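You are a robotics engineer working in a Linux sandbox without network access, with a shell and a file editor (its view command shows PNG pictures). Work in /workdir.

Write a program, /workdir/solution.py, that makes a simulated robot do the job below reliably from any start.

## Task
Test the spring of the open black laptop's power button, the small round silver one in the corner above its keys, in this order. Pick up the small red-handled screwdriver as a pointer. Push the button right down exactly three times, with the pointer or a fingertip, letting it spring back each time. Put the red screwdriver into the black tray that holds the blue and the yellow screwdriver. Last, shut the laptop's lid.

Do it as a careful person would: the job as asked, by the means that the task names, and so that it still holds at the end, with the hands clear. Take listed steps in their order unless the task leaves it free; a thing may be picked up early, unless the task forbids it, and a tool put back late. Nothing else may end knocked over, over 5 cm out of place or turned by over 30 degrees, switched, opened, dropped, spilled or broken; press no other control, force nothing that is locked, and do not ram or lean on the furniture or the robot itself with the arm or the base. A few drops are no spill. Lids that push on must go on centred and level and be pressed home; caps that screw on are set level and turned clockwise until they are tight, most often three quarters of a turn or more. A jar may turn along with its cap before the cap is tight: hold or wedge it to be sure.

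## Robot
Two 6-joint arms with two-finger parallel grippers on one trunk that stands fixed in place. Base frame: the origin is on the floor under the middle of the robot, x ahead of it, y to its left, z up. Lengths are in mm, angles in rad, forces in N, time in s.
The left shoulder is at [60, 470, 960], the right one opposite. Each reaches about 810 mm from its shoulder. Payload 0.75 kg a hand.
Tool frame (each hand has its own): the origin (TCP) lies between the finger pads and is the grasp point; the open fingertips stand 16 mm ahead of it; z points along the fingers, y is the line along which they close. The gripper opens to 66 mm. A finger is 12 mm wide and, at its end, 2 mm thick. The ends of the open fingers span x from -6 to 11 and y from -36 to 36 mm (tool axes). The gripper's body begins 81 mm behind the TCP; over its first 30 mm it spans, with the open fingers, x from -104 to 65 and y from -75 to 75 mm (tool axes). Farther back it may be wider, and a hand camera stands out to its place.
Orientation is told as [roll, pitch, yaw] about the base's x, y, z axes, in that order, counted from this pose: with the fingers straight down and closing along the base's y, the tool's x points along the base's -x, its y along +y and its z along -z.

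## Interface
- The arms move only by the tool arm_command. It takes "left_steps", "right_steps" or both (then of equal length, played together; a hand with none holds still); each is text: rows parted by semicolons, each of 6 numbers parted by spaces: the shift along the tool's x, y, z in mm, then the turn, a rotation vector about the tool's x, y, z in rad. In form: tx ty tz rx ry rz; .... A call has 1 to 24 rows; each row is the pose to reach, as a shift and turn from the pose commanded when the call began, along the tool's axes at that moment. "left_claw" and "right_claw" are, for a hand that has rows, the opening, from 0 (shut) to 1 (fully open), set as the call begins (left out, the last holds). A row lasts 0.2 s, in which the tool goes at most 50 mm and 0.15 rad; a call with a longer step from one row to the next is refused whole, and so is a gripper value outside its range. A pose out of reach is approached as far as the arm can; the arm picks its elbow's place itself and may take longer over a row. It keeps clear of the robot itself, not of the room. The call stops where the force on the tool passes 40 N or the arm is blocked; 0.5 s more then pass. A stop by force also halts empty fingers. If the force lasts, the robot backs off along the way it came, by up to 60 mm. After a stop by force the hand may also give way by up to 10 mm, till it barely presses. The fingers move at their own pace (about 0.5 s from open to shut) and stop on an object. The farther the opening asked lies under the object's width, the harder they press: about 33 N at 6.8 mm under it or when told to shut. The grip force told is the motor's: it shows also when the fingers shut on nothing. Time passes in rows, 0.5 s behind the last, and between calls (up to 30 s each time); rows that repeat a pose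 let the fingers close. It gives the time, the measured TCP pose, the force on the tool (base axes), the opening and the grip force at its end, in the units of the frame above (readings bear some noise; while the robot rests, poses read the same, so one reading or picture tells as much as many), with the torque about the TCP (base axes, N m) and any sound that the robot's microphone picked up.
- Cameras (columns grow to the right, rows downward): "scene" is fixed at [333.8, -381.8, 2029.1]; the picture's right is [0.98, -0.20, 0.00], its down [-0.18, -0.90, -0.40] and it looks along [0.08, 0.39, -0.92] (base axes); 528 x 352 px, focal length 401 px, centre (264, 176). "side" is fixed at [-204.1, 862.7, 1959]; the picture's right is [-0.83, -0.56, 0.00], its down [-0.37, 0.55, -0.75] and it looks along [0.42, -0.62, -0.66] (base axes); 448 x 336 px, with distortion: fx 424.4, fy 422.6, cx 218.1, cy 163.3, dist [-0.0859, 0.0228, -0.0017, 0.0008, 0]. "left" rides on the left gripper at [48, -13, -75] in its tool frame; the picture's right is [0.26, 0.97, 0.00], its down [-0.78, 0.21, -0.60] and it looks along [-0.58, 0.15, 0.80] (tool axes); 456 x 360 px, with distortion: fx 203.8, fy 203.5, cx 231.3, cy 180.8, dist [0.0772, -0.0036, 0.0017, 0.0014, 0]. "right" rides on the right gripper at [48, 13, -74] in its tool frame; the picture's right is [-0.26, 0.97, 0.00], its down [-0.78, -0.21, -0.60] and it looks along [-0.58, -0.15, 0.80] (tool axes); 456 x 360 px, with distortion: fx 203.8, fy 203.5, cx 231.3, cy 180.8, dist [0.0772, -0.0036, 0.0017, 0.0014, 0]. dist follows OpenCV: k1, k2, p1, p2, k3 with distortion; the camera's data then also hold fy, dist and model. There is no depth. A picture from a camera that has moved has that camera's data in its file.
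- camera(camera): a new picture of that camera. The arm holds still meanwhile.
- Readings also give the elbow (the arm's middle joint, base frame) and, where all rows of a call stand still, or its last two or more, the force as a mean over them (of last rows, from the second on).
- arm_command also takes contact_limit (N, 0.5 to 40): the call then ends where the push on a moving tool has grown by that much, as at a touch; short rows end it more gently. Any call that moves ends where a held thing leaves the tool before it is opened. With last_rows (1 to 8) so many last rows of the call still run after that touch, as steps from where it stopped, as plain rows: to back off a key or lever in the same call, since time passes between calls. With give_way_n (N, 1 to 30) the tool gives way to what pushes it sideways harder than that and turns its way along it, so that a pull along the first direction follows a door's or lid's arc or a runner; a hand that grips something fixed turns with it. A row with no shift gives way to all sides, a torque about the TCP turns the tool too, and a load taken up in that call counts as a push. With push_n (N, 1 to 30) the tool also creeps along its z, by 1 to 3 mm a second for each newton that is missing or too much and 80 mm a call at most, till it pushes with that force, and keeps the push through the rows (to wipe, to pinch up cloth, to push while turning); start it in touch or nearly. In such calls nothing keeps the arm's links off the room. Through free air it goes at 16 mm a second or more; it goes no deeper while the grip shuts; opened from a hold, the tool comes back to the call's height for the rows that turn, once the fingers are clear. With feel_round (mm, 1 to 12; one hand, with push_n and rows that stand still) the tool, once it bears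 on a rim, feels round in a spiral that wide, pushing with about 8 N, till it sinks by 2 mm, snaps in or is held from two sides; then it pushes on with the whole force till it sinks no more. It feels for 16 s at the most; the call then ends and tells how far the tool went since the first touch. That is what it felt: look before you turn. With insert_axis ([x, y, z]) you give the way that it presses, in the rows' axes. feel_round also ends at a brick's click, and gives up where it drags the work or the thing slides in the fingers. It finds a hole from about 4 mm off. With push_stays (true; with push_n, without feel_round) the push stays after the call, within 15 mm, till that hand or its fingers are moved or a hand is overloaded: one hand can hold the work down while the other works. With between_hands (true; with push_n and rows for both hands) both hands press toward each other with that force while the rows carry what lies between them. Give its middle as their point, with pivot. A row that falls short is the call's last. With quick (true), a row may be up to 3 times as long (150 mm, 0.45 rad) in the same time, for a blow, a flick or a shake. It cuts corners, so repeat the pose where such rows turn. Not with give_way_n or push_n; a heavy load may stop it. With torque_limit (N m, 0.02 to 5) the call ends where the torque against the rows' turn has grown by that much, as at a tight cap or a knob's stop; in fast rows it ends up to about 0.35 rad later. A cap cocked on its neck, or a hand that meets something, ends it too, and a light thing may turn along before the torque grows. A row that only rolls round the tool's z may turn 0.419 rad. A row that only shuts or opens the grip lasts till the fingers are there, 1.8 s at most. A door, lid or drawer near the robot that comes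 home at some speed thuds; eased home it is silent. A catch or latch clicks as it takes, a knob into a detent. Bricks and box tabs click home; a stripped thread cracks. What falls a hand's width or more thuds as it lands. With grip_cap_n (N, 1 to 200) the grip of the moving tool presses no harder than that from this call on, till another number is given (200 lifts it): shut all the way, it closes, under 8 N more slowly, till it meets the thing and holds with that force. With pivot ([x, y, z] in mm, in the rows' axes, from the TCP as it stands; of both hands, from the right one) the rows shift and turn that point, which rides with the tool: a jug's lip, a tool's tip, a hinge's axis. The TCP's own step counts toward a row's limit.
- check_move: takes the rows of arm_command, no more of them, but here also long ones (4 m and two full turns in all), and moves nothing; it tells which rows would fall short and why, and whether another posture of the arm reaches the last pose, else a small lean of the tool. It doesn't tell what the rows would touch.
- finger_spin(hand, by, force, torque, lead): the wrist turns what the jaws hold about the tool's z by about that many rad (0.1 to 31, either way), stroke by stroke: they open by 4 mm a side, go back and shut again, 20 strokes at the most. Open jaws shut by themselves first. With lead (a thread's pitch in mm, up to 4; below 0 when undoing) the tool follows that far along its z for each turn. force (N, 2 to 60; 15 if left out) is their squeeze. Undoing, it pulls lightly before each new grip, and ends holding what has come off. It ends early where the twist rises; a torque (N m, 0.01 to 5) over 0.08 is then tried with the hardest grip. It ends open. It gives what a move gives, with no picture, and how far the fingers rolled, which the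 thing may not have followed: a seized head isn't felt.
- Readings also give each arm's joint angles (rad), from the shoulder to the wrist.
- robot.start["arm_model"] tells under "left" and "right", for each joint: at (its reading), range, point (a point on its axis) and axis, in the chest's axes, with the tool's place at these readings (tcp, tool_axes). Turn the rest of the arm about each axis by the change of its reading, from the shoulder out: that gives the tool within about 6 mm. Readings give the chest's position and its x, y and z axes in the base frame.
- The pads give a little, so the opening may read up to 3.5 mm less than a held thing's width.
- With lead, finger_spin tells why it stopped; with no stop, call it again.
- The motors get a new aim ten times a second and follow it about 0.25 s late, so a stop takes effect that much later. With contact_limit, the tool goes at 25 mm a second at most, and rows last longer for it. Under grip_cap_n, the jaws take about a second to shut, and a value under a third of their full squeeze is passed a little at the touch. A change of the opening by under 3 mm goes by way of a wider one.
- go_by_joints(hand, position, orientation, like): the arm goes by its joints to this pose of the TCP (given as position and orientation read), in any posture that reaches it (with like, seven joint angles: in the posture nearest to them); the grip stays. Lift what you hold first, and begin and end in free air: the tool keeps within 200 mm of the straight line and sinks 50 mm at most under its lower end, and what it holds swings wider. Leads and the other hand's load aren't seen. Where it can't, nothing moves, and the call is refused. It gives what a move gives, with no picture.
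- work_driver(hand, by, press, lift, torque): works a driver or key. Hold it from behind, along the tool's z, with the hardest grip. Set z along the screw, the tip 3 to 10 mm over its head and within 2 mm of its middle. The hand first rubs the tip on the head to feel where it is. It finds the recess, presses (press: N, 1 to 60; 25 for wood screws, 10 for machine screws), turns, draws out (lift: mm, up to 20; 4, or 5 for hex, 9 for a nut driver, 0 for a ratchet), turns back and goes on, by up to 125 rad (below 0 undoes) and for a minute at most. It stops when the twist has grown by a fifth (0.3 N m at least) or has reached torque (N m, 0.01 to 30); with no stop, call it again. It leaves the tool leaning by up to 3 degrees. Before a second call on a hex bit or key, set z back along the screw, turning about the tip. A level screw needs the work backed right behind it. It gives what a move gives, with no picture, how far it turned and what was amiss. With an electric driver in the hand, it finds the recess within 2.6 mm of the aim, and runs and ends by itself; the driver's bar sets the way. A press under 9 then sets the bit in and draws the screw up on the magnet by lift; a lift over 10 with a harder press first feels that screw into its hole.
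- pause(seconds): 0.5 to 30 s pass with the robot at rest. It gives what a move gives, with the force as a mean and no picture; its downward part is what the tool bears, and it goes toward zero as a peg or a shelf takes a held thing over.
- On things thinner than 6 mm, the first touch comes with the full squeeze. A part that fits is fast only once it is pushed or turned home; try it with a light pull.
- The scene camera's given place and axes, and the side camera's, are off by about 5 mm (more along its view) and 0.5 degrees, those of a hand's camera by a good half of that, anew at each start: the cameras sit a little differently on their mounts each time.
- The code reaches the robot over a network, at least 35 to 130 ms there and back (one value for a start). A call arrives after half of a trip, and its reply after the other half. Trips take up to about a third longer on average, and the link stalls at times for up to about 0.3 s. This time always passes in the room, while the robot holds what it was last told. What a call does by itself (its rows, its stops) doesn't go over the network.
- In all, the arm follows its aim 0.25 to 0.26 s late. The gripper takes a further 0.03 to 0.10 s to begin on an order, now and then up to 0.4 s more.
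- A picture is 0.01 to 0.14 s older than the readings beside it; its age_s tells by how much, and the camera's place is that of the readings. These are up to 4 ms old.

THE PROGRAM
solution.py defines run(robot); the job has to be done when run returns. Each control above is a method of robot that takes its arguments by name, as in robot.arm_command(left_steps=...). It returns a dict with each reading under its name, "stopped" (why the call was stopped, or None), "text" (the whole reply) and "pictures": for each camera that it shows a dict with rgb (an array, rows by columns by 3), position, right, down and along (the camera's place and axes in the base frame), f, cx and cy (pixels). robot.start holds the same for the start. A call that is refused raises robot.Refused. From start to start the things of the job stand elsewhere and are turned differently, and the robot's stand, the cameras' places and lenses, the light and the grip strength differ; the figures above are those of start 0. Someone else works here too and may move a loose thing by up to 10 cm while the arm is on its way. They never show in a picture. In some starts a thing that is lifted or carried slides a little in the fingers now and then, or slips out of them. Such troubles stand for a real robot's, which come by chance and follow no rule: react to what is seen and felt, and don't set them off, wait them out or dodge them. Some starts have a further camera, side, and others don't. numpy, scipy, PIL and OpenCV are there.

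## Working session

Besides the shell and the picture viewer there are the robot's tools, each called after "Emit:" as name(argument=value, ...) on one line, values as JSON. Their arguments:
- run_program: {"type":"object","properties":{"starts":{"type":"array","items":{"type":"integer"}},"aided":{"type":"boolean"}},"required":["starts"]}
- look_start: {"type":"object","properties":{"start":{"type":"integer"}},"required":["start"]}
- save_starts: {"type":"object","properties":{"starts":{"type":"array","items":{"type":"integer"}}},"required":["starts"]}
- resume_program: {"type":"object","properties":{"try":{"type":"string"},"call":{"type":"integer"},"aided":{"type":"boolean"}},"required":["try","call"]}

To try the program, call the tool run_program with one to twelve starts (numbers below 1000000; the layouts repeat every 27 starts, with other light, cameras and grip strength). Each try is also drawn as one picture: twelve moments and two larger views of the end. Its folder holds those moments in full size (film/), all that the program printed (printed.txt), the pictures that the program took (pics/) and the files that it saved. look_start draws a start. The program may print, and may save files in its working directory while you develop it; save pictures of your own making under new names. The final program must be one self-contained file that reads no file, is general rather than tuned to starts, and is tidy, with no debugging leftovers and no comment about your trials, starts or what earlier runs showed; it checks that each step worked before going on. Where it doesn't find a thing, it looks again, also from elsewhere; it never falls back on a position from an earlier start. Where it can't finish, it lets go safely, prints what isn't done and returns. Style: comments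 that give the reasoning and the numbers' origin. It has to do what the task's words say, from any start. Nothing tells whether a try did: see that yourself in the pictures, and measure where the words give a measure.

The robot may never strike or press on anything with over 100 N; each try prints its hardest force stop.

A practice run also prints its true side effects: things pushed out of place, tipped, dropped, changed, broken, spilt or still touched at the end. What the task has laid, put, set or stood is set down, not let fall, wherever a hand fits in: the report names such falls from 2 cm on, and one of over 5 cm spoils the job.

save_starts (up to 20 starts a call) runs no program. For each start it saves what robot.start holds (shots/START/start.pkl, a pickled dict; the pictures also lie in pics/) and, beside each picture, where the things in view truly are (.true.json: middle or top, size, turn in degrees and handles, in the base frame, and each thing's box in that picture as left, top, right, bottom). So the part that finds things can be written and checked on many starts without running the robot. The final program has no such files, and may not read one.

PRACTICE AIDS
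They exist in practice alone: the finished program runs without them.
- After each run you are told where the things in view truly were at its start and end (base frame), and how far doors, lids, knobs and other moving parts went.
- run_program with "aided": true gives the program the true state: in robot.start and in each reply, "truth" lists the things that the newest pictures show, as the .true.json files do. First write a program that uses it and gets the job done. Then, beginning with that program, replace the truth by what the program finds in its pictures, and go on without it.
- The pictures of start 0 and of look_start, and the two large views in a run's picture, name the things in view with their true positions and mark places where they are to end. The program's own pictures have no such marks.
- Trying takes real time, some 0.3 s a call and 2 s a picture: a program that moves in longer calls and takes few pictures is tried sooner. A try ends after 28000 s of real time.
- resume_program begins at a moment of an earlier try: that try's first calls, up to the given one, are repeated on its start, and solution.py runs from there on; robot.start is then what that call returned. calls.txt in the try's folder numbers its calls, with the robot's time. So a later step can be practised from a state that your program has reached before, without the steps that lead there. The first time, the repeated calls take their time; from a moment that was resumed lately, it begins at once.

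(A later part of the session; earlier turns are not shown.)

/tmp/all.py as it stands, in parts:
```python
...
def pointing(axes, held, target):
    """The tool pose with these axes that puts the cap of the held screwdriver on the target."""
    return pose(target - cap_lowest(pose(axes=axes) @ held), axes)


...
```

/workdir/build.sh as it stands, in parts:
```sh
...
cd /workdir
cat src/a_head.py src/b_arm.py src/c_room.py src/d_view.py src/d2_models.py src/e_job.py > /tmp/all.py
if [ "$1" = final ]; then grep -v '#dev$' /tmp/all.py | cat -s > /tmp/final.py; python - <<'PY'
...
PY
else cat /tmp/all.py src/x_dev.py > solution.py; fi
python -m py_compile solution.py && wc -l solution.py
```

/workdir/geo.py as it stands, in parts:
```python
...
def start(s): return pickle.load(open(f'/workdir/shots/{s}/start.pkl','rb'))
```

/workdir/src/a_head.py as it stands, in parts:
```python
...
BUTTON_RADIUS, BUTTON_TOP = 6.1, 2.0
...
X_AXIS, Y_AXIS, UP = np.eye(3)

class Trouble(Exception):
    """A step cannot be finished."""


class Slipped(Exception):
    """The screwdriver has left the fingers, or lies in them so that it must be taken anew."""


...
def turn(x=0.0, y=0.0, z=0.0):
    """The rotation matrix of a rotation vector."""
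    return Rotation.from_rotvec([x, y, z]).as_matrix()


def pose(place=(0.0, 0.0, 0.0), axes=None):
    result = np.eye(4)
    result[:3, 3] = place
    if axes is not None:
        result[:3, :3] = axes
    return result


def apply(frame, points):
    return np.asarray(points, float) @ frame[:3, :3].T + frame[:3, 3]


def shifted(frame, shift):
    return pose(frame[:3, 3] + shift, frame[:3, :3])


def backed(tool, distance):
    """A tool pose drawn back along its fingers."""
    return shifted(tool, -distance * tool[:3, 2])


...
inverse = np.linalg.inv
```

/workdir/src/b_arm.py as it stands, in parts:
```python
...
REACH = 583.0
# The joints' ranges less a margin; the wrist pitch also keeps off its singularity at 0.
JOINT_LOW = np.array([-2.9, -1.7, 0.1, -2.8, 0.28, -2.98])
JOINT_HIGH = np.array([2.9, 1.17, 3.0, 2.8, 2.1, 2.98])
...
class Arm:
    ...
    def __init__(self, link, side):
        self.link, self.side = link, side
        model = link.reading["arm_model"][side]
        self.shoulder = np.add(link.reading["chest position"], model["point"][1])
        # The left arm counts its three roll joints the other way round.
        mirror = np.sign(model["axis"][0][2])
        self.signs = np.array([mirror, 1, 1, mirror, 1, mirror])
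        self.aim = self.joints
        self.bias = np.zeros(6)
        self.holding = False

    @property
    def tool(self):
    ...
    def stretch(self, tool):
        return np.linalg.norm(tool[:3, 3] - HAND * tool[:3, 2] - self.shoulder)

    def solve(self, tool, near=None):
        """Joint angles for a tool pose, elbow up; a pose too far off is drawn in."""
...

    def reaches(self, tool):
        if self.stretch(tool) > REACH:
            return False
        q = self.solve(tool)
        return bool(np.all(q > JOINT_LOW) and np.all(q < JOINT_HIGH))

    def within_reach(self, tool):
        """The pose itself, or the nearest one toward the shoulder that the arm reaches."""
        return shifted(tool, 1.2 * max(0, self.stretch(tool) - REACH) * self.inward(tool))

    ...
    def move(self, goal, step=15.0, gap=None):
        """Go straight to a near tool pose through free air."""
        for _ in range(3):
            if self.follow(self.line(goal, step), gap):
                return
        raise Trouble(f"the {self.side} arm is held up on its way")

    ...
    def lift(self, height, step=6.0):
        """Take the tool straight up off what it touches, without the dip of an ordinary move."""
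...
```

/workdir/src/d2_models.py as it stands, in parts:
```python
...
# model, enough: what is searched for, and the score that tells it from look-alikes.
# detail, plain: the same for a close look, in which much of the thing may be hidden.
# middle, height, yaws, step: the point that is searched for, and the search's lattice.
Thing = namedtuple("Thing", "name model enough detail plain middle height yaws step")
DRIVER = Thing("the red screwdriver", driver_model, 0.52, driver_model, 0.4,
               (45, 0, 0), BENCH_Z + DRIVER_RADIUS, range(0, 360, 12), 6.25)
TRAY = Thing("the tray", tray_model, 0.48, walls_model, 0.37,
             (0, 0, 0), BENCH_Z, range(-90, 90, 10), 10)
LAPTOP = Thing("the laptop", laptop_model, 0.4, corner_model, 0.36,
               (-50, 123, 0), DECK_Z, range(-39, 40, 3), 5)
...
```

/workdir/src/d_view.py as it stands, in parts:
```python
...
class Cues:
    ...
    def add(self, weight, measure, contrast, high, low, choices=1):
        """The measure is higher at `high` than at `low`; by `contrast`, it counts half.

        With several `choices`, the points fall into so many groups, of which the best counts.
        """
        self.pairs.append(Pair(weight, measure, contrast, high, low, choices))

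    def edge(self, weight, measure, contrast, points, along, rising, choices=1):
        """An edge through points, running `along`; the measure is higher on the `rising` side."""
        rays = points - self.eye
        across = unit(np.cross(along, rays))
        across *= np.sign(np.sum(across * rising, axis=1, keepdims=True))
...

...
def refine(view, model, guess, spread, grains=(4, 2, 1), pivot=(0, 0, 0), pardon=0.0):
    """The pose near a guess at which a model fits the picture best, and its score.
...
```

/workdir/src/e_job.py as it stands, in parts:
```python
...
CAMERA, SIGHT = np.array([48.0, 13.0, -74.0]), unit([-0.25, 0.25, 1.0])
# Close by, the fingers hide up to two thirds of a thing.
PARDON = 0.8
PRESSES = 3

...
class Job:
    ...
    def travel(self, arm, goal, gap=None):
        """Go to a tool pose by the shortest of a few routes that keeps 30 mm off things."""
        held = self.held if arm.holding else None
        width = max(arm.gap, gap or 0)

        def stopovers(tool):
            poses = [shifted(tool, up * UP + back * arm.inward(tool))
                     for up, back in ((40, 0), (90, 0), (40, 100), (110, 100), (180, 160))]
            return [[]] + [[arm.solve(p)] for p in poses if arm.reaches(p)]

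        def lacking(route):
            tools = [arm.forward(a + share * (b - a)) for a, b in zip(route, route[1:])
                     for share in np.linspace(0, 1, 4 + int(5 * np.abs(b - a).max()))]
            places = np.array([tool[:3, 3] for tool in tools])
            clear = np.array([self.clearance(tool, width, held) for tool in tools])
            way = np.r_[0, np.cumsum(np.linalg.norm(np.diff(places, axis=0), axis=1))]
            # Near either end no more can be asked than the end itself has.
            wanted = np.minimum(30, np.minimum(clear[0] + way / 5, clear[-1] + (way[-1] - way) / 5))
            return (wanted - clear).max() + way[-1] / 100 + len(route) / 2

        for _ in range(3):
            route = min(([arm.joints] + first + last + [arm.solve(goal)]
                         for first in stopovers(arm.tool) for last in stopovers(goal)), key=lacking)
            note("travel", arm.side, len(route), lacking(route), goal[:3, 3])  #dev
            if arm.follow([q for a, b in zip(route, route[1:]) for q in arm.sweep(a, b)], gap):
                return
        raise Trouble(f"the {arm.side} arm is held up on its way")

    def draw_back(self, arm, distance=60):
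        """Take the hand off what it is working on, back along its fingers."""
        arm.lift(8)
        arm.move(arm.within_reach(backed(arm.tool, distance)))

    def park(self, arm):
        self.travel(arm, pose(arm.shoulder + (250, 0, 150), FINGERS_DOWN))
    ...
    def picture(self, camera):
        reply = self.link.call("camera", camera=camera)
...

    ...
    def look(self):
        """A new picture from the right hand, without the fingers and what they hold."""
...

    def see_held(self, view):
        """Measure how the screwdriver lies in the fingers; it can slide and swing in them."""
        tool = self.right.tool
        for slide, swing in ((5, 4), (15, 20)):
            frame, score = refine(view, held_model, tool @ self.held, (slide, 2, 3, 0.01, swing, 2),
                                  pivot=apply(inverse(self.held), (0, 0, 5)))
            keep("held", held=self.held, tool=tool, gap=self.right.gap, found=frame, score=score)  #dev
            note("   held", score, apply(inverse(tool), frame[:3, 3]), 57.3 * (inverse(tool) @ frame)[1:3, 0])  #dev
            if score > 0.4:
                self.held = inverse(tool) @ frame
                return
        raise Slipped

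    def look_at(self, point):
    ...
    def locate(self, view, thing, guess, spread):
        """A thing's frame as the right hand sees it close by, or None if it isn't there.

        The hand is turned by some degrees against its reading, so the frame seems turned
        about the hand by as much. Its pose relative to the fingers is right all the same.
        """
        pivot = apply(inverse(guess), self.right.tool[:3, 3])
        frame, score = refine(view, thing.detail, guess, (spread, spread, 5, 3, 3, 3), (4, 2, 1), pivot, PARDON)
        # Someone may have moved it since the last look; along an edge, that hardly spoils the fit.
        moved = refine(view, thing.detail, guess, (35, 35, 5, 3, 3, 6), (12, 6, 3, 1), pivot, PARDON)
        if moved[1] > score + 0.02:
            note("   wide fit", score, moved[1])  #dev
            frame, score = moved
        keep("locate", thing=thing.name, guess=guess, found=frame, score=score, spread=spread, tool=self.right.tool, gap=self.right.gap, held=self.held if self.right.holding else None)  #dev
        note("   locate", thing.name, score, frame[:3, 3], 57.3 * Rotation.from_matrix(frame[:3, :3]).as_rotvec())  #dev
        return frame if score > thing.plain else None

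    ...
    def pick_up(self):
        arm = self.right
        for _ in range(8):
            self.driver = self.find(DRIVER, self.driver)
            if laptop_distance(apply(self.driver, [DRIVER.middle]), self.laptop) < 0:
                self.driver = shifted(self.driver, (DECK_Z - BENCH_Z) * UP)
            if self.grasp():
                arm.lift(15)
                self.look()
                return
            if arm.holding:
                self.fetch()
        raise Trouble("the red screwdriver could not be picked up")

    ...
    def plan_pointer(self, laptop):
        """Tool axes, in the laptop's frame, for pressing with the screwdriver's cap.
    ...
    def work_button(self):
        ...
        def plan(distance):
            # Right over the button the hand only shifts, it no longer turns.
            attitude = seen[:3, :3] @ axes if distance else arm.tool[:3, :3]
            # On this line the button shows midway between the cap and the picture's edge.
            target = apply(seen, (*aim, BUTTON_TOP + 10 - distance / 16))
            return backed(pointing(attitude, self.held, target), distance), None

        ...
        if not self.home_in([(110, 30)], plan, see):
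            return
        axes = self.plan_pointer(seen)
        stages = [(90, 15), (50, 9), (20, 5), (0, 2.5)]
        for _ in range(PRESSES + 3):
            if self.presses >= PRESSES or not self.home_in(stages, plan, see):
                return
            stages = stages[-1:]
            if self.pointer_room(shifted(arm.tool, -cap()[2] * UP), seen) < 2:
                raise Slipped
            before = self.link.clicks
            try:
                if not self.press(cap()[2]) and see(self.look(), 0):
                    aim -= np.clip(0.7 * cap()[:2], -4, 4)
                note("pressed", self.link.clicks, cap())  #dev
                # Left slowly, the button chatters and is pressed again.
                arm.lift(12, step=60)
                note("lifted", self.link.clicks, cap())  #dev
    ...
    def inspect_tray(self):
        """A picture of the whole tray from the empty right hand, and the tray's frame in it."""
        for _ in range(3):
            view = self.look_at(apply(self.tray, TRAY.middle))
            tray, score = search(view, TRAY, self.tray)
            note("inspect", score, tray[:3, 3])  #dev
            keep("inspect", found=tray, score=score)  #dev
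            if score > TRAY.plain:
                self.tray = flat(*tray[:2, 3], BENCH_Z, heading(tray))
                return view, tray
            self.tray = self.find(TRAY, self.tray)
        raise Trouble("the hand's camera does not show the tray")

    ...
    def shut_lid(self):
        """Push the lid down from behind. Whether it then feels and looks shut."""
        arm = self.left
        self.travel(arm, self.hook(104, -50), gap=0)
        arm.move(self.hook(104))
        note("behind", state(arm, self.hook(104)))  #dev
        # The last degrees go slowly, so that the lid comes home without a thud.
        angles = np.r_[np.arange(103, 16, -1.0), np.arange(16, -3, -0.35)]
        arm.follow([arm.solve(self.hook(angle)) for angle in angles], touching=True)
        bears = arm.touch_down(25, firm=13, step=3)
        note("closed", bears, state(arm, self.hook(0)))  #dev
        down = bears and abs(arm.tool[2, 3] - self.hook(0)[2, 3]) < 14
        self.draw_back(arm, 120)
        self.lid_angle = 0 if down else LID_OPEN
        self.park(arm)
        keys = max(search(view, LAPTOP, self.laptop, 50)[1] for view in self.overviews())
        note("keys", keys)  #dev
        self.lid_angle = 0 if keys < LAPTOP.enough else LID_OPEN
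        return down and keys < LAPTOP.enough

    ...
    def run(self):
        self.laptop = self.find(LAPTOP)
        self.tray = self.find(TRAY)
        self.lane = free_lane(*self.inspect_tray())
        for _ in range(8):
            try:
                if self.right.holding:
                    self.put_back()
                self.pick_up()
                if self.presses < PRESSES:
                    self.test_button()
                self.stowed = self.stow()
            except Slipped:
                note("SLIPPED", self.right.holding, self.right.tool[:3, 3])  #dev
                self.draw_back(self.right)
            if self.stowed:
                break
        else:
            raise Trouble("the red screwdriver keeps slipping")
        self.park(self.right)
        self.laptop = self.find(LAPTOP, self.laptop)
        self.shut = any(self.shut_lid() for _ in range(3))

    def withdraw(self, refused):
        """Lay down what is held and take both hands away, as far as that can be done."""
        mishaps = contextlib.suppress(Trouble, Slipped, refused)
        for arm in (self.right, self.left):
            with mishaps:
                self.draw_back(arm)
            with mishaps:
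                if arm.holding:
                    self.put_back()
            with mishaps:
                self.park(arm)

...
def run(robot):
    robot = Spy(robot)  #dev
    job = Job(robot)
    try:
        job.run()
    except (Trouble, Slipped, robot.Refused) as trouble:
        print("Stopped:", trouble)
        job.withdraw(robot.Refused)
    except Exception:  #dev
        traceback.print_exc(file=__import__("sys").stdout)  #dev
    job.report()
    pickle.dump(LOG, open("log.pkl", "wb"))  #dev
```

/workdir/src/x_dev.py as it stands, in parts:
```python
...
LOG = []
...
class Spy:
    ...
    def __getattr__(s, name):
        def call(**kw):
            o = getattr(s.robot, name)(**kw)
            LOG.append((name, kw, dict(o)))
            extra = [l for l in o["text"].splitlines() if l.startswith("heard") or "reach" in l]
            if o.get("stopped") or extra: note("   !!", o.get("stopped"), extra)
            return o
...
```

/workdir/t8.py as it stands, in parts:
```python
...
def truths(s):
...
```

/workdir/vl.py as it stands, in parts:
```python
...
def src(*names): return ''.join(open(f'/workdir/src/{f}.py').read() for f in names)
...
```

```bash
cd /workdir; export OMP_NUM_THREADS=1 OPENBLAS_NUM_THREADS=1; python - <<'E'
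def edit(p,*pairs):
    s=open(p).read()
    for a,b in pairs:
        assert a in s,(p,a)
        s=s.replace(a,b)
    open(p,'w').write(s)
edit('src/a_head.py',('''class Trouble(Exception):
    """A step cannot be finished."""


class Slipped(Exception):
    """The screwdriver has left the fingers, or lies in them so that it must be taken anew."""
''','''class Trouble(Exception):
    """A step cannot be finished."""


class Setback(Trouble):
    """A step has gone wrong in a way that a fresh start may mend."""
'''))
edit('src/b_arm.py',
('''# The joints' ranges less a margin; the wrist pitch also keeps off its singularity at 0.
''','''# The joints' ranges less a margin; the wrist pitch also keeps off its singularity at 0.
'''),
('''    def reaches(self, tool):
        if self.stretch(tool) > REACH:
            return False
        q = self.solve(tool)
        return bool(np.all(q > JOINT_LOW) and np.all(q < JOINT_HIGH))
''','''    def leeway(self, tool, near=None):
        """How far (rad) each joint is from the end of its range at a tool pose."""
        q = self.solve(tool, near)
        return np.minimum(q - JOINT_LOW, JOINT_HIGH - q)

    def reaches(self, tool, near=None):
        return self.stretch(tool) <= REACH and self.leeway(tool, near).min() > 0
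'''),
('''        raise Trouble(f"the {self.side} arm is held up on its way")''','''        raise Setback(f"the {self.side} arm is held up on its way")'''),
('''            self.holding = False
            raise Slipped
''','''            self.holding = False
            raise Setback("the red screwdriver has slipped out of the fingers")
'''))
edit('src/d2_models.py',
('''# detail, plain: the same for a close look, in which much of the thing may be hidden.
''','''# detail, plain, pardon: the same for a close look, in which the fingers hide much of it.
'''),
('"name model enough detail plain middle height yaws step"','"name model enough detail plain pardon middle height yaws step"'),
('driver_model, 0.4,','driver_model, 0.4, 0,'),('walls_model, 0.37,','walls_model, 0.26, 0.8,'),('corner_model, 0.36,','corner_model, 0.3, 0.35,'))
edit('src/e_job.py',
("# Close by, the fingers hide up to two thirds of a thing.\nPARDON = 0.8\n",'''# How far the screwdriver may have shifted in the fingers (mm and degrees, as in refine):
# it mostly just slides and swings a little.
SHIFTS_IN_HAND = ((2, 0.3, 0.3, 0.01, 3, 0.3), (5, 2, 3, 0.01, 4, 2), (15, 2, 3, 0.01, 20, 2))
'''),
("(4, 2, 1), pivot, PARDON)","(4, 2, 1), pivot, thing.pardon)"),("pivot, PARDON)","pivot, thing.pardon)"),
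("if score > TRAY.plain:\n                self.tray = flat","# Where the tray is known to stand, a poorer fit will do.\n            if score > 0.8 * TRAY.enough:\n                self.tray = flat"),
('''        raise Trouble(f"the {arm.side} arm is held up on its way")''','''        raise Setback(f"the {arm.side} arm is held up on its way")'''),
('''            return (wanted - clear).max() + way[-1] / 100 + len(route) / 2
''','''            # Should the screwdriver slip, it is to land on the bench, not in front of it.
            astray = 0 if held is None else places[[0, -1], 0].min() - places[:, 0].min()
            return (wanted - clear).max() + astray / 20 + way[-1] / 100 + len(route) / 2
'''),
('''        arm.lift(8)
        arm.move(arm.within_reach(backed(arm.tool, distance)))
''','''        arm.lift(8)
        goals = [arm.within_reach(backed(arm.tool, way)) for way in range(distance, 0, -20)]
        arm.move(next((goal for goal in goals if arm.leeway(goal, arm.joints).min() > 0), arm.tool))
'''),
('''    def see_held(self, view):
        """Measure how the screwdriver lies in the fingers; it can slide and swing in them."""
        tool = self.right.tool
        for slide, swing in ((5, 4), (15, 20)):
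            frame, score = refine(view, held_model, tool @ self.held, (slide, 2, 3, 0.01, swing, 2),
                                  pivot=apply(inverse(self.held), (0, 0, 5)))
            keep("held", held=self.held, tool=tool, gap=self.right.gap, found=frame, score=score)  #dev
            note("   held", score, apply(inverse(tool), frame[:3, 3]), 57.3 * (inverse(tool) @ frame)[1:3, 0])  #dev
            if score > 0.4:
                self.held = inverse(tool) @ frame
                return
        raise Slipped
''','''    def see_held(self, view, shifts=SHIFTS_IN_HAND):
        """Measure how the screwdriver lies in the fingers.

        Its distance from the camera shows only faintly, above all in shadow, so a large
        shift is believed only if it fits clearly better than a small one.
        """
        tool, pivot = self.right.tool, apply(inverse(self.held), (0, 0, 5))
        fits = [refine(view, held_model, tool @ self.held, shift, pivot=pivot) for shift in shifts]
        frame, score = fits[np.argmax([fit[1] - 0.04 * rank for rank, fit in enumerate(fits)])]
        keep("held", held=self.held, tool=tool, gap=self.right.gap, found=frame, score=score)  #dev
        note("   held", score, apply(inverse(tool), frame[:3, 3]), 57.3 * (inverse(tool) @ frame)[1:3, 0], np.round([100 * f[1] for f in fits]))  #dev
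        if score < 0.33:
            raise Setback("the red screwdriver does not lie in the fingers as it should")
        self.held = inverse(tool) @ frame
'''),
('''                arm.lift(15)
                self.look()
''','''                arm.lift(15)
                self.see_held(self.picture("right"), SHIFTS_IN_HAND[1:])
'''),
("BUTTON_TOP + 10 - distance / 16))","BUTTON_TOP + 10))"),
('''            # On this line the button shows midway between the cap and the picture's edge.
''','''            # From 10 mm up, the button shows midway between the cap and the picture's edge.
'''),
("seen) < 2:\n                raise Slipped","seen) < 2:\n                raise Setback(\"the pointer has no room beside the lid\")"),
("np.arange(16, -3, -0.35)","np.arange(16, -9, -0.35)"),
("            except Slipped:\n                note(\"SLIPPED\",","            except Setback as setback:\n                note(\"SETBACK\", setback,"),
("suppress(Trouble, Slipped, refused)","suppress(Trouble, refused)"),("(Trouble, Slipped, robot.Refused)","(Trouble, robot.Refused)"),
('''    job = Job(robot)
''','''    job = Job(robot)
    robot.job = job  #dev
'''))
edit('src/x_dev.py',('''            o = getattr(s.robot, name)(**kw)
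''','''            j = s.__dict__.get("job")
            if j: LOG[-1][2]["snap"] = dict({k: getattr(j, k) for k in ("laptop", "tray", "driver", "held", "lane", "presses", "lid_angle")},
                arms={a.side: (a.aim.copy(), a.bias.copy(), a.holding) for a in (j.left, j.right)})
            o = getattr(s.robot, name)(**kw)
'''))
E
grep -n Slipped src/[a-e]*.py
cat > t19.py <<'E'
from vl import *
exec(src('e_job'))
def keep(*a,**k): pass
from t8 import truths
from geo import start
class R_: pass
def job(s):
    r=R_(); r.start=start(s); j=Job(r); T=truths(s); j.laptop,j.tray,j.driver=T['L'],T.get('T'),T.get('D'); return j
if __name__=='__main__':
  def note(*a):
    global last; last=a
  seen=set()
  for s in range(27):
    j=job(s)
    if j.tray is None: continue
    key=tuple(np.round(np.r_[j.laptop[:2,3],j.tray[:2,3]]))
    if key in seen: continue
    seen.add(key); j.link.reading['right_finger_gap']=12; line=''
    for sw in (0,7):
        j.held=pose((35,0,9-.6*sw),turn(y=np.radians(sw))@np.diag([-1.,1,-1]))
        t0=time.time(); axes=j.plan_pointer(j.laptop)
        tool=pointing(j.laptop[:3,:3]@axes,j.held,apply(j.laptop,BUTTON_TOP*UP))
        q0,q1=j.right.solve(tool),j.right.solve(backed(shifted(tool,10*UP),110))
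        line+=' | %s lean %.0f q5 %.2f %.2f q6 %.2f %.2f'%(np.round(last[1]).astype(int),np.degrees(np.arccos((tool@j.held)[2,0])),q0[4],q1[4],q0[5],q1[5])
    print(s,np.array(key).astype(int),line)
E
python t19.py
```

```text
0 [ 529   76  544 -124]  | [ 60  25 -40  13] lean 46 q5 0.29 0.33 q6 -1.98 -2.37 | [ 60  30 -50  12] lean 61 q5 0.36 0.34 q6 -1.74 -2.04
1 [ 479  -74  482 -241]  | [ 60  30 -30   9] lean 41 q5 0.40 0.51 q6 -2.44 -2.25 | [ 60  25 -30   9] lean 43 q5 0.46 0.55 q6 -2.74 -2.58
2 [ 479  -24  436 -208]  | [ 60  25 -40  13] lean 46 q5 0.37 0.44 q6 -2.88 -2.76 | [ 60  30 -50  12] lean 61 q5 0.30 0.38 q6 -2.70 -2.56
3 [ 479  -74  469 -250]  | [ 60  30 -50  14] lean 56 q5 0.39 0.49 q6 -2.86 -2.64 | [ 60  30 -50  12] lean 61 q5 0.38 0.48 q6 -2.87 -2.65
4 [ 529  -24  532 -191]  | [ 55  25 -40  10] lean 46 q5 0.30 0.38 q6 -2.71 -2.70 | [ 60  25 -40  10] lean 50 q5 0.40 0.49 q6 -2.61 -2.63
6 [ 479   26  482 -141]  | [ 65  30 -30   7] lean 41 q5 0.37 0.45 q6 -2.02 -2.05 | [ 65  25 -30   7] lean 43 q5 0.38 0.47 q6 -2.40 -2.43
7 [ 429  -74  432 -241]  | [ 60  30 -30   9] lean 41 q5 0.35 0.43 q6 -2.66 -2.29 | [ 60  30 -30   8] lean 47 q5 0.35 0.42 q6 -2.66 -2.30
8 [ 529  -74  497 -279]  | [ 60  25 -40  13] lean 46 q5 0.49 0.60 q6 -2.74 -2.67 | [ 55  30 -50  12] lean 61 q5 0.33 0.42 q6 -2.67 -2.56
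10 [529  76 532 -91]  | [ 45  35 -50  12] lean 58 q5 0.42 0.34 q6 -0.73 -0.67 | [ 60  25 -40  10] lean 50 q5 0.29 0.32 q6 -1.95 -2.37
11 [ 529  -74  532 -241]  | [ 55  25 -40  10] lean 46 q5 0.40 0.48 q6 -2.83 -2.73 | [ 55  30 -50  12] lean 61 q5 0.33 0.42 q6 -2.67 -2.56
12 [ 429  -24  419 -282]  | [ 70  30 -50  10] lean 56 q5 0.44 0.56 q6 -2.82 -2.65 | [ 65  25 -30   7] lean 43 q5 0.42 0.50 q6 -2.78 -2.60
13 [ 479  -74  452 -270]  | [ 60  30 -50  14] lean 56 q5 0.39 0.49 q6 -2.87 -2.65 | [ 60  30 -50  12] lean 61 q5 0.38 0.48 q6 -2.87 -2.65
14 [ 529   76  509 -101]  | [ 60  25 -40  13] lean 46 q5 0.29 0.33 q6 -1.98 -2.38 | [ 60  30 -50  12] lean 61 q5 0.36 0.34 q6 -1.74 -2.05
15 [ 429  -74  422 -285]  | [ 60  30 -30   9] lean 41 q5 0.35 0.43 q6 -2.66 -2.29 | [ 60  30 -30   8] lean 47 q5 0.35 0.42 q6 -2.66 -2.30
17 [ 479  -74  441 -272]  | [ 60  30 -50  14] lean 56 q5 0.39 0.49 q6 -2.87 -2.65 | [ 60  30 -50  12] lean 61 q5 0.38 0.48 q6 -2.87 -2.65
18 [ 429  -74  428 -251]  | [ 60  30 -30   9] lean 41 q5 0.35 0.43 q6 -2.66 -2.29 | [ 60  30 -30   8] lean 47 q5 0.35 0.42 q6 -2.66 -2.30
19 [ 429 -124  432 -291]  | [ 60  30 -30   9] lean 41 q5 0.44 0.56 q6 -2.70 -2.33 | [ 60  30 -30   8] lean 47 q5 0.44 0.55 q6 -2.71 -2.34
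20 [ 529  -24  520 -213]  | [ 60  25 -40  13] lean 46 q5 0.40 0.50 q6 -2.61 -2.62 | [ 60  30 -50  12] lean 61 q5 0.37 0.46 q6 -2.45 -2.47
21 [ 529  -74  482 -260]  | [ 60  25 -40  13] lean 46 q5 0.49 0.60 q6 -2.74 -2.67 | [ 55  30 -50  12] lean 61 q5 0.33 0.42 q6 -2.67 -2.56
22 [ 429  -74  376 -261]  | [ 60  30 -30   9] lean 41 q5 0.35 0.43 q6 -2.66 -2.29 | [ 60  30 -30   8] lean 47 q5 0.35 0.42 q6 -2.66 -2.30
23 [ 479  -24  437 -187]  | [ 60  30 -30   9] lean 41 q5 0.32 0.41 q6 -2.27 -2.15 | [ 60  25 -30   8] lean 43 q5 0.37 0.45 q6 -2.66 -2.56
24 [ 479  -74  454 -326]  | [ 60  30 -50  14] lean 56 q5 0.39 0.49 q6 -2.86 -2.64 | [ 60  30 -50  12] lean 61 q5 0.38 0.48 q6 -2.87 -2.65
25 [ 479  -74  481 -252]  | [ 60  30 -50  13] lean 56 q5 0.39 0.49 q6 -2.87 -2.64 | [ 60  30 -50  12] lean 61 q5 0.38 0.48 q6 -2.87 -2.65
26 [ 429  -24  442 -205]  | [ 70  30 -50  10] lean 56 q5 0.44 0.56 q6 -2.82 -2.65 | [ 65  25 -30   7] lean 43 q5 0.42 0.50 q6 -2.78 -2.60
```

```bash
cd /workdir && ls && wc -l src/* && cat build.sh && cat src/a_head.py src/b_arm.py
```

```text
__pycache__
build.sh
dev
geo.py
ident.py
lv.py
mont.py
pics
runs
shots
solution.py
src
start0
summ.py
t1.py
t10.py
t11.py
t12.py
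t13.py
t14.py
t15.py
t16.py
t17.py
t18.py
t19.py
t2.py
t3.py
t4.py
t5.py
t6.py
t7.py
t8.py
t9.py
tr.py
truth.py
v
vl.py
  103 src/a_head.py
  238 src/b_arm.py
   76 src/c_room.py
  158 src/d2_models.py
  207 src/d_view.py
  614 src/e_job.py
   32 src/x_dev.py
   46 src/y_aided.py
 1474 total
#!/bin/bash
cd /workdir
cat src/a_head.py src/b_arm.py src/c_room.py src/d_view.py src/d2_models.py src/e_job.py > /tmp/all.py
if [ "$1" = final ]; then grep -v '#dev$' /tmp/all.py | cat -s > /tmp/final.py; python - <<'PY'
import re
s=open('/tmp/all.py').read()
s=''.join(l for l in s.splitlines(True) if not l.rstrip().endswith('#dev'))
s=re.sub(r'\n\n\n+(    \S)',r'\n\n\1',s); s=re.sub(r'\n{4,}','\n\n\n',s)
open('/workdir/solution.py','w').write(s.rstrip()+'\n')
PY
else cat /tmp/all.py src/x_dev.py > solution.py; fi
python -m py_compile solution.py && wc -l solution.py
"""Test a laptop's power button with a screwdriver, stow the screwdriver, shut the lid."""

import contextlib
import itertools
from collections import namedtuple

import cv2
import numpy as np
from scipy.spatial.transform import Rotation

# ----------------------------------------------------------------------------
# Sizes of the things (mm), measured on the things themselves
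# ----------------------------------------------------------------------------
BENCH_Z = 880.0

# Screwdriver frame: origin in the middle of the cap's end face, x toward the tip.
DRIVER_LENGTH = 154.0
DRIVER_RADIUS, CAP_RADIUS, SHAFT_RADIUS = 6.3, 5.9, 1.6
CAP_END, BAND_START, BAND_END, NOSE_END = 12.2, 50.3, 89.0, 97.0

# Tray frame: origin on the bench under its middle, x along its length.
TRAY_HALF = np.array([93.0, 58.0])
TRAY_WALL, TRAY_FLOOR, TRAY_HEIGHT = 4.0, 4.0, 39.0

# Laptop frame: origin on the deck under the button's middle, x toward the lid, y along
# the hinge to the left.
DECK_Z = 905.0
DECK_X, DECK_Y = (-200.0, 24.0), (-31.0, 276.0)
BUTTON_RADIUS, BUTTON_TOP = 6.1, 2.0
KEY_PITCH = 19.05
HINGE = np.array([18.4, 0.0, 5.0])
LID_LENGTH, LID_FRONT, LID_BACK = 220.0, -2.0, 6.0
LID_OPEN = np.radians(85.3)
# In the lid's frame, see lid_frame().
SCREEN_CORNER = np.array([-14.2, -20.2, LID_FRONT])

X_AXIS, Y_AXIS, UP = np.eye(3)


class Trouble(Exception):
    """A step cannot be finished."""


class Setback(Trouble):
    """A step has gone wrong in a way that a fresh start may mend."""


# ----------------------------------------------------------------------------
# Poses are 4 x 4 matrices
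# ----------------------------------------------------------------------------
def turn(x=0.0, y=0.0, z=0.0):
    """The rotation matrix of a rotation vector."""
    return Rotation.from_rotvec([x, y, z]).as_matrix()


def pose(place=(0.0, 0.0, 0.0), axes=None):
    result = np.eye(4)
    result[:3, 3] = place
    if axes is not None:
        result[:3, :3] = axes
    return result


def apply(frame, points):
    return np.asarray(points, float) @ frame[:3, :3].T + frame[:3, 3]


def shifted(frame, shift):
    return pose(frame[:3, 3] + shift, frame[:3, :3])


def backed(tool, distance):
    """A tool pose drawn back along its fingers."""
    return shifted(tool, -distance * tool[:3, 2])


def heading(frame):
    return np.arctan2(frame[1, 0], frame[0, 0])


def flat(x, y, z, yaw):
    return pose((x, y, z), turn(z=yaw))


def levelled(frame, point=(0, 0, 0)):
    """A frame made level by turning it about one of its own points."""
    return flat(*apply(frame, point), heading(frame)) @ pose(np.negative(point))


def angle_between(a, b):
    return Rotation.from_matrix(a[:3, :3].T @ b[:3, :3]).magnitude()


def wrap(angle):
    return (angle + np.pi) % (2 * np.pi) - np.pi


def unit(vector):
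    return np.asarray(vector, float) / np.linalg.norm(vector, axis=-1, keepdims=True)


inverse = np.linalg.inv


# ----------------------------------------------------------------------------
# The arms
# ----------------------------------------------------------------------------
FINGERS_DOWN = np.diag([-1.0, 1.0, -1.0])
FINGERTIP = 16.0
FULL_GAP = 66.0

# Links as robot.start["arm_model"] gives them. Joints: waist, shoulder, elbow, forearm
# roll, wrist pitch, hand roll.
UPPER_ARM = np.array([60.0, 0.0, 300.0])
FOREARM, HAND = 300.0, 199.7
WRIST_TO_TOOL = turn(y=-np.pi / 2) @ FINGERS_DOWN
# Shoulder to wrist is 606 mm at full stretch; near that the force readings blow up.
REACH = 583.0
# The joints' ranges less a margin; the wrist pitch also keeps off its singularity at 0.
JOINT_LOW = np.array([-2.9, -1.7, 0.1, -2.8, 0.28, -2.98])
JOINT_HIGH = np.array([2.9, 1.17, 3.0, 2.8, 2.1, 2.98])
# Friction: how far a joint's aim must lead it to move it down or up its range (rad),
# measured by stepping each joint to and fro. The shoulder's 0.038 is 2 cm at the tool.
LEAD_FALLING = np.array([-0.003, -0.038, -0.001, 0.001, -0.006, -0.006])
LEAD_RISING = np.array([0.002, 0.000, 0.014, 0.009, 0.004, 0.004])


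def eased(count):
    """Shares of a way, in `count` steps that set off and end gently."""
    return 0.5 - 0.5 * np.cos(np.linspace(0, np.pi, count + 1)[1:])


class Arm:
    """One arm, steered joint by joint so that each joint's friction is allowed for."""

    def __init__(self, link, side):
        self.link, self.side = link, side
        model = link.reading["arm_model"][side]
        self.shoulder = np.add(link.reading["chest position"], model["point"][1])
        # The left arm counts its three roll joints the other way round.
        mirror = np.sign(model["axis"][0][2])
        self.signs = np.array([mirror, 1, 1, mirror, 1, mirror])
        self.aim = self.joints
        self.bias = np.zeros(6)
        self.holding = False

    @property
    def tool(self):
        reading = self.link.reading
        axes = Rotation.from_euler("xyz", reading[self.side + "_orientation"]).as_matrix()
        return pose(reading[self.side + "_position"], axes @ FINGERS_DOWN)

    @property
    def joints(self):
        return np.delete(self.link.reading[self.side + "_joint angles"], 2) * self.signs

    @property
    def gap(self):
        return self.link.reading[self.side + "_finger_gap"]

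    def forward(self, q):
        axes = turn(z=q[0]) @ turn(y=q[1])
        elbow = self.shoulder + axes @ UPPER_ARM
        axes = axes @ turn(y=q[2] - np.pi / 2)
        wrist = elbow + FOREARM * axes[:, 0]
        axes = axes @ turn(x=q[3]) @ turn(y=q[4]) @ turn(x=q[5]) @ WRIST_TO_TOOL
        return pose(wrist + HAND * axes[:, 2], axes)

    def stretch(self, tool):
        return np.linalg.norm(tool[:3, 3] - HAND * tool[:3, 2] - self.shoulder)

    def solve(self, tool, near=None):
        """Joint angles for a tool pose, elbow up; a pose too far off is drawn in."""
        wrist = tool[:3, 3] - HAND * tool[:3, 2] - self.shoulder
        span = min(np.linalg.norm(wrist), REACH + 12)
        upper = np.linalg.norm(UPPER_ARM)
        rise = np.arctan2(wrist[2], np.hypot(wrist[0], wrist[1]))
        at_shoulder = np.arccos((upper**2 + span**2 - FOREARM**2) / (2 * upper * span))
        at_wrist = np.arccos((FOREARM**2 + span**2 - upper**2) / (2 * FOREARM * span))
        waist, dip = np.arctan2(wrist[1], wrist[0]), at_wrist - rise
        shoulder = np.arctan2(UPPER_ARM[2], UPPER_ARM[0]) - rise - at_shoulder
        rest = (turn(z=waist) @ turn(y=dip)).T @ tool[:3, :3] @ WRIST_TO_TOOL.T
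        q = np.array([waist, shoulder, dip + np.pi / 2 - shoulder,
                      np.arctan2(rest[1, 0], -rest[2, 0]),
                      np.arccos(np.clip(rest[0, 0], -1, 1)),
                      np.arctan2(rest[0, 1], rest[0, 2])])
        return q if near is None else near + wrap(q - near)

    def leeway(self, tool, near=None):
        """How far (rad) each joint is from the end of its range at a tool pose."""
        q = self.solve(tool, near)
        return np.minimum(q - JOINT_LOW, JOINT_HIGH - q)

    def reaches(self, tool, near=None):
        return self.stretch(tool) <= REACH and self.leeway(tool, near).min() > 0

    def within_reach(self, tool):
        """The pose itself, or the nearest one toward the shoulder that the arm reaches."""
        return shifted(tool, 1.2 * max(0, self.stretch(tool) - REACH) * self.inward(tool))

    def inward(self, tool):
        return unit((self.shoulder - tool[:3, 3]) * (1, 1, 0))

    def line(self, goal, step):
        """Joint angles that take the tool straight to a near goal, at about `step` mm a row."""
        start, end = self.joints, self.solve(goal, self.joints)
        origin = self.forward(start)[:3, 3]
        count = max(np.linalg.norm(goal[:3, 3] - origin) / step, np.abs(end - start).max() / 0.08)
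        path = []
        for share in eased(int(count) + 2):
            between = start + share * (end - start)
            place = origin + share * (goal[:3, 3] - origin)
            path.append(self.solve(pose(place, self.forward(between)[:3, :3]), between))
        return path

    def sweep(self, start, end, step=25.0):
        """Joint angles that go evenly from start to end: no limit or singularity lies between."""
        distance = np.linalg.norm(self.forward(end)[:3, 3] - self.forward(start)[:3, 3])
        count = max(distance / step, np.abs(end - start).max() / 0.09)
        return [start + share * (end - start) for share in eased(int(count) + 2)]

    def move(self, goal, step=15.0, gap=None):
        """Go straight to a near tool pose through free air."""
        for _ in range(3):
            if self.follow(self.line(goal, step), gap):
                return
        raise Setback(f"the {self.side} arm is held up on its way")

    def follow(self, path, gap=None, touching=False):
        """Lead the joints along a path. False if the robot stopped on the way."""
        start = previous = self.joints
        lead, aims = self.aim - start, []
        for q in path:
            # The lead changes sides within a few mrad of a reversal; a joint that is to
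            # stay put keeps the lead it has.
            lead = np.clip(lead + 10 * (q - previous),
                           LEAD_FALLING + self.bias, LEAD_RISING + self.bias)
            aims.append(q + lead)
            previous = q
        arrived = self.send(aims, gap)
        if arrived and not touching:
            # What is left over after a free move is sag, which the next move makes up for.
            moved = np.abs(path[-1] - start) > 0.004
            self.bias = np.clip(self.bias + 0.4 * moved * (path[-1] - self.joints), -0.03, 0.03)
        return arrived

    def send(self, aims, gap=None):
        """Give the motors these aims, cut into rows and calls that the robot accepts."""
        rows, previous = [], self.aim
        for q in aims:
            a, b = self.forward(previous), self.forward(q)
            parts = int(max(np.linalg.norm(b[:3, 3] - a[:3, 3]) / 40, angle_between(a, b) / 0.11)) + 1
            rows += [previous + (q - previous) * k / parts for k in range(1, parts + 1)]
            previous = q
        rows.append(previous)
        for first in range(0, len(rows), 20):
            batch = rows[first:first + 20]
            origin = inverse(self.forward(self.aim))
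            steps = [origin @ self.forward(q) for q in batch]
            steps = [np.r_[s[:3, 3], Rotation.from_matrix(s[:3, :3]).as_rotvec()] for s in steps]
            order = {self.side + "_steps": "; ".join(" ".join(f"{v:.5f}" for v in s) for s in steps)}
            if gap is not None and first == 0:
                order[self.side + "_claw"] = gap / FULL_GAP
            reply = self.link.call("arm_command", **order)
            cut_short = bool(reply["stopped"]) or "out of reach" in reply["text"]
            # After a stop the robot takes up the pose that it has got to as its command.
            self.aim = self.joints if cut_short else batch[-1]
            self.check_grip()
            if cut_short:
                return False
        return True

    def check_grip(self):
        # The handle reads 12 mm; on the shaft or on nothing the fingers shut further.
        if self.holding and self.gap < 8:
            self.holding = False
            raise Setback("the red screwdriver has slipped out of the fingers")

    def set_gap(self, gap):
        self.send([self.aim] * 3, gap)

    @property
    def lever(self):
        return np.linalg.norm((self.tool[:3, 3] - self.shoulder)[:2])

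    def stroke(self, rise, step=3.0):
        """Move the aim up (or down, below 0) by the shoulder alone.

        The bench is about level with the shoulder, so this stroke is all but vertical, and
        it is soft: some 0.5 N for each mm that the aim lies beyond what the tool touches.
        """
        count = int(abs(rise) / step) + 1
        change = np.array([0, -rise / self.lever, 0, 0, 0, 0])
        return self.send([self.aim + change * k / count for k in range(1, count + 1)])

    def held_up(self):
        """How far (mm) the tool stays above where a free downward stroke would have left it."""
        free = self.joints
        free[1] = self.aim[1] - self.bias[1] - LEAD_RISING[1]
        return self.tool[2, 3] - self.forward(free)[2, 3]

    def touch_down(self, limit, firm=4.5, step=4.0):
        """Lower the tool until it is held up by `firm` mm. False if it meets nothing."""
        floor = self.tool[2, 3] - limit
        while self.held_up() < firm:
            # After a lift the aim first has to cross the shoulder's dead band.
            slack = min(self.held_up() + 4, 0)
            if self.tool[2, 3] < floor or not self.stroke(slack - step, step=2.0):
                return False
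            note("   stroke", self.tool[2, 3], self.held_up(), self.link.clicks, self.link.reading[self.side + "_force"])  #dev
        return True

    def ease(self):
        """Take the push off what the tool touches; the shoulder's friction keeps it there."""
        self.stroke(max(self.held_up(), 0) + 1)

    def lift(self, height, step=6.0):
        """Take the tool straight up off what it touches, without the dip of an ordinary move."""
        goal = self.tool[2, 3] + height
        slack = self.held_up() + self.lever * (LEAD_RISING[1] - LEAD_FALLING[1])
        self.stroke(height + max(slack, 0), step)
        for _ in range(3):
            if self.tool[2, 3] < goal - 4:
                self.stroke(goal - self.tool[2, 3] + 1)


class Link:
    """The robot, its latest readings and the clicks that it has heard."""

    def __init__(self, robot):
        self.robot, self.reading = robot, dict(robot.start)
        self.clicks = 0

    def call(self, control, **order):
        reply = getattr(self.robot, control)(**order)
        self.reading.update(reply)
        for line in reply["text"].splitlines():
            if line.startswith("heard"):
                self.clicks += line.count("click")
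        return reply
```

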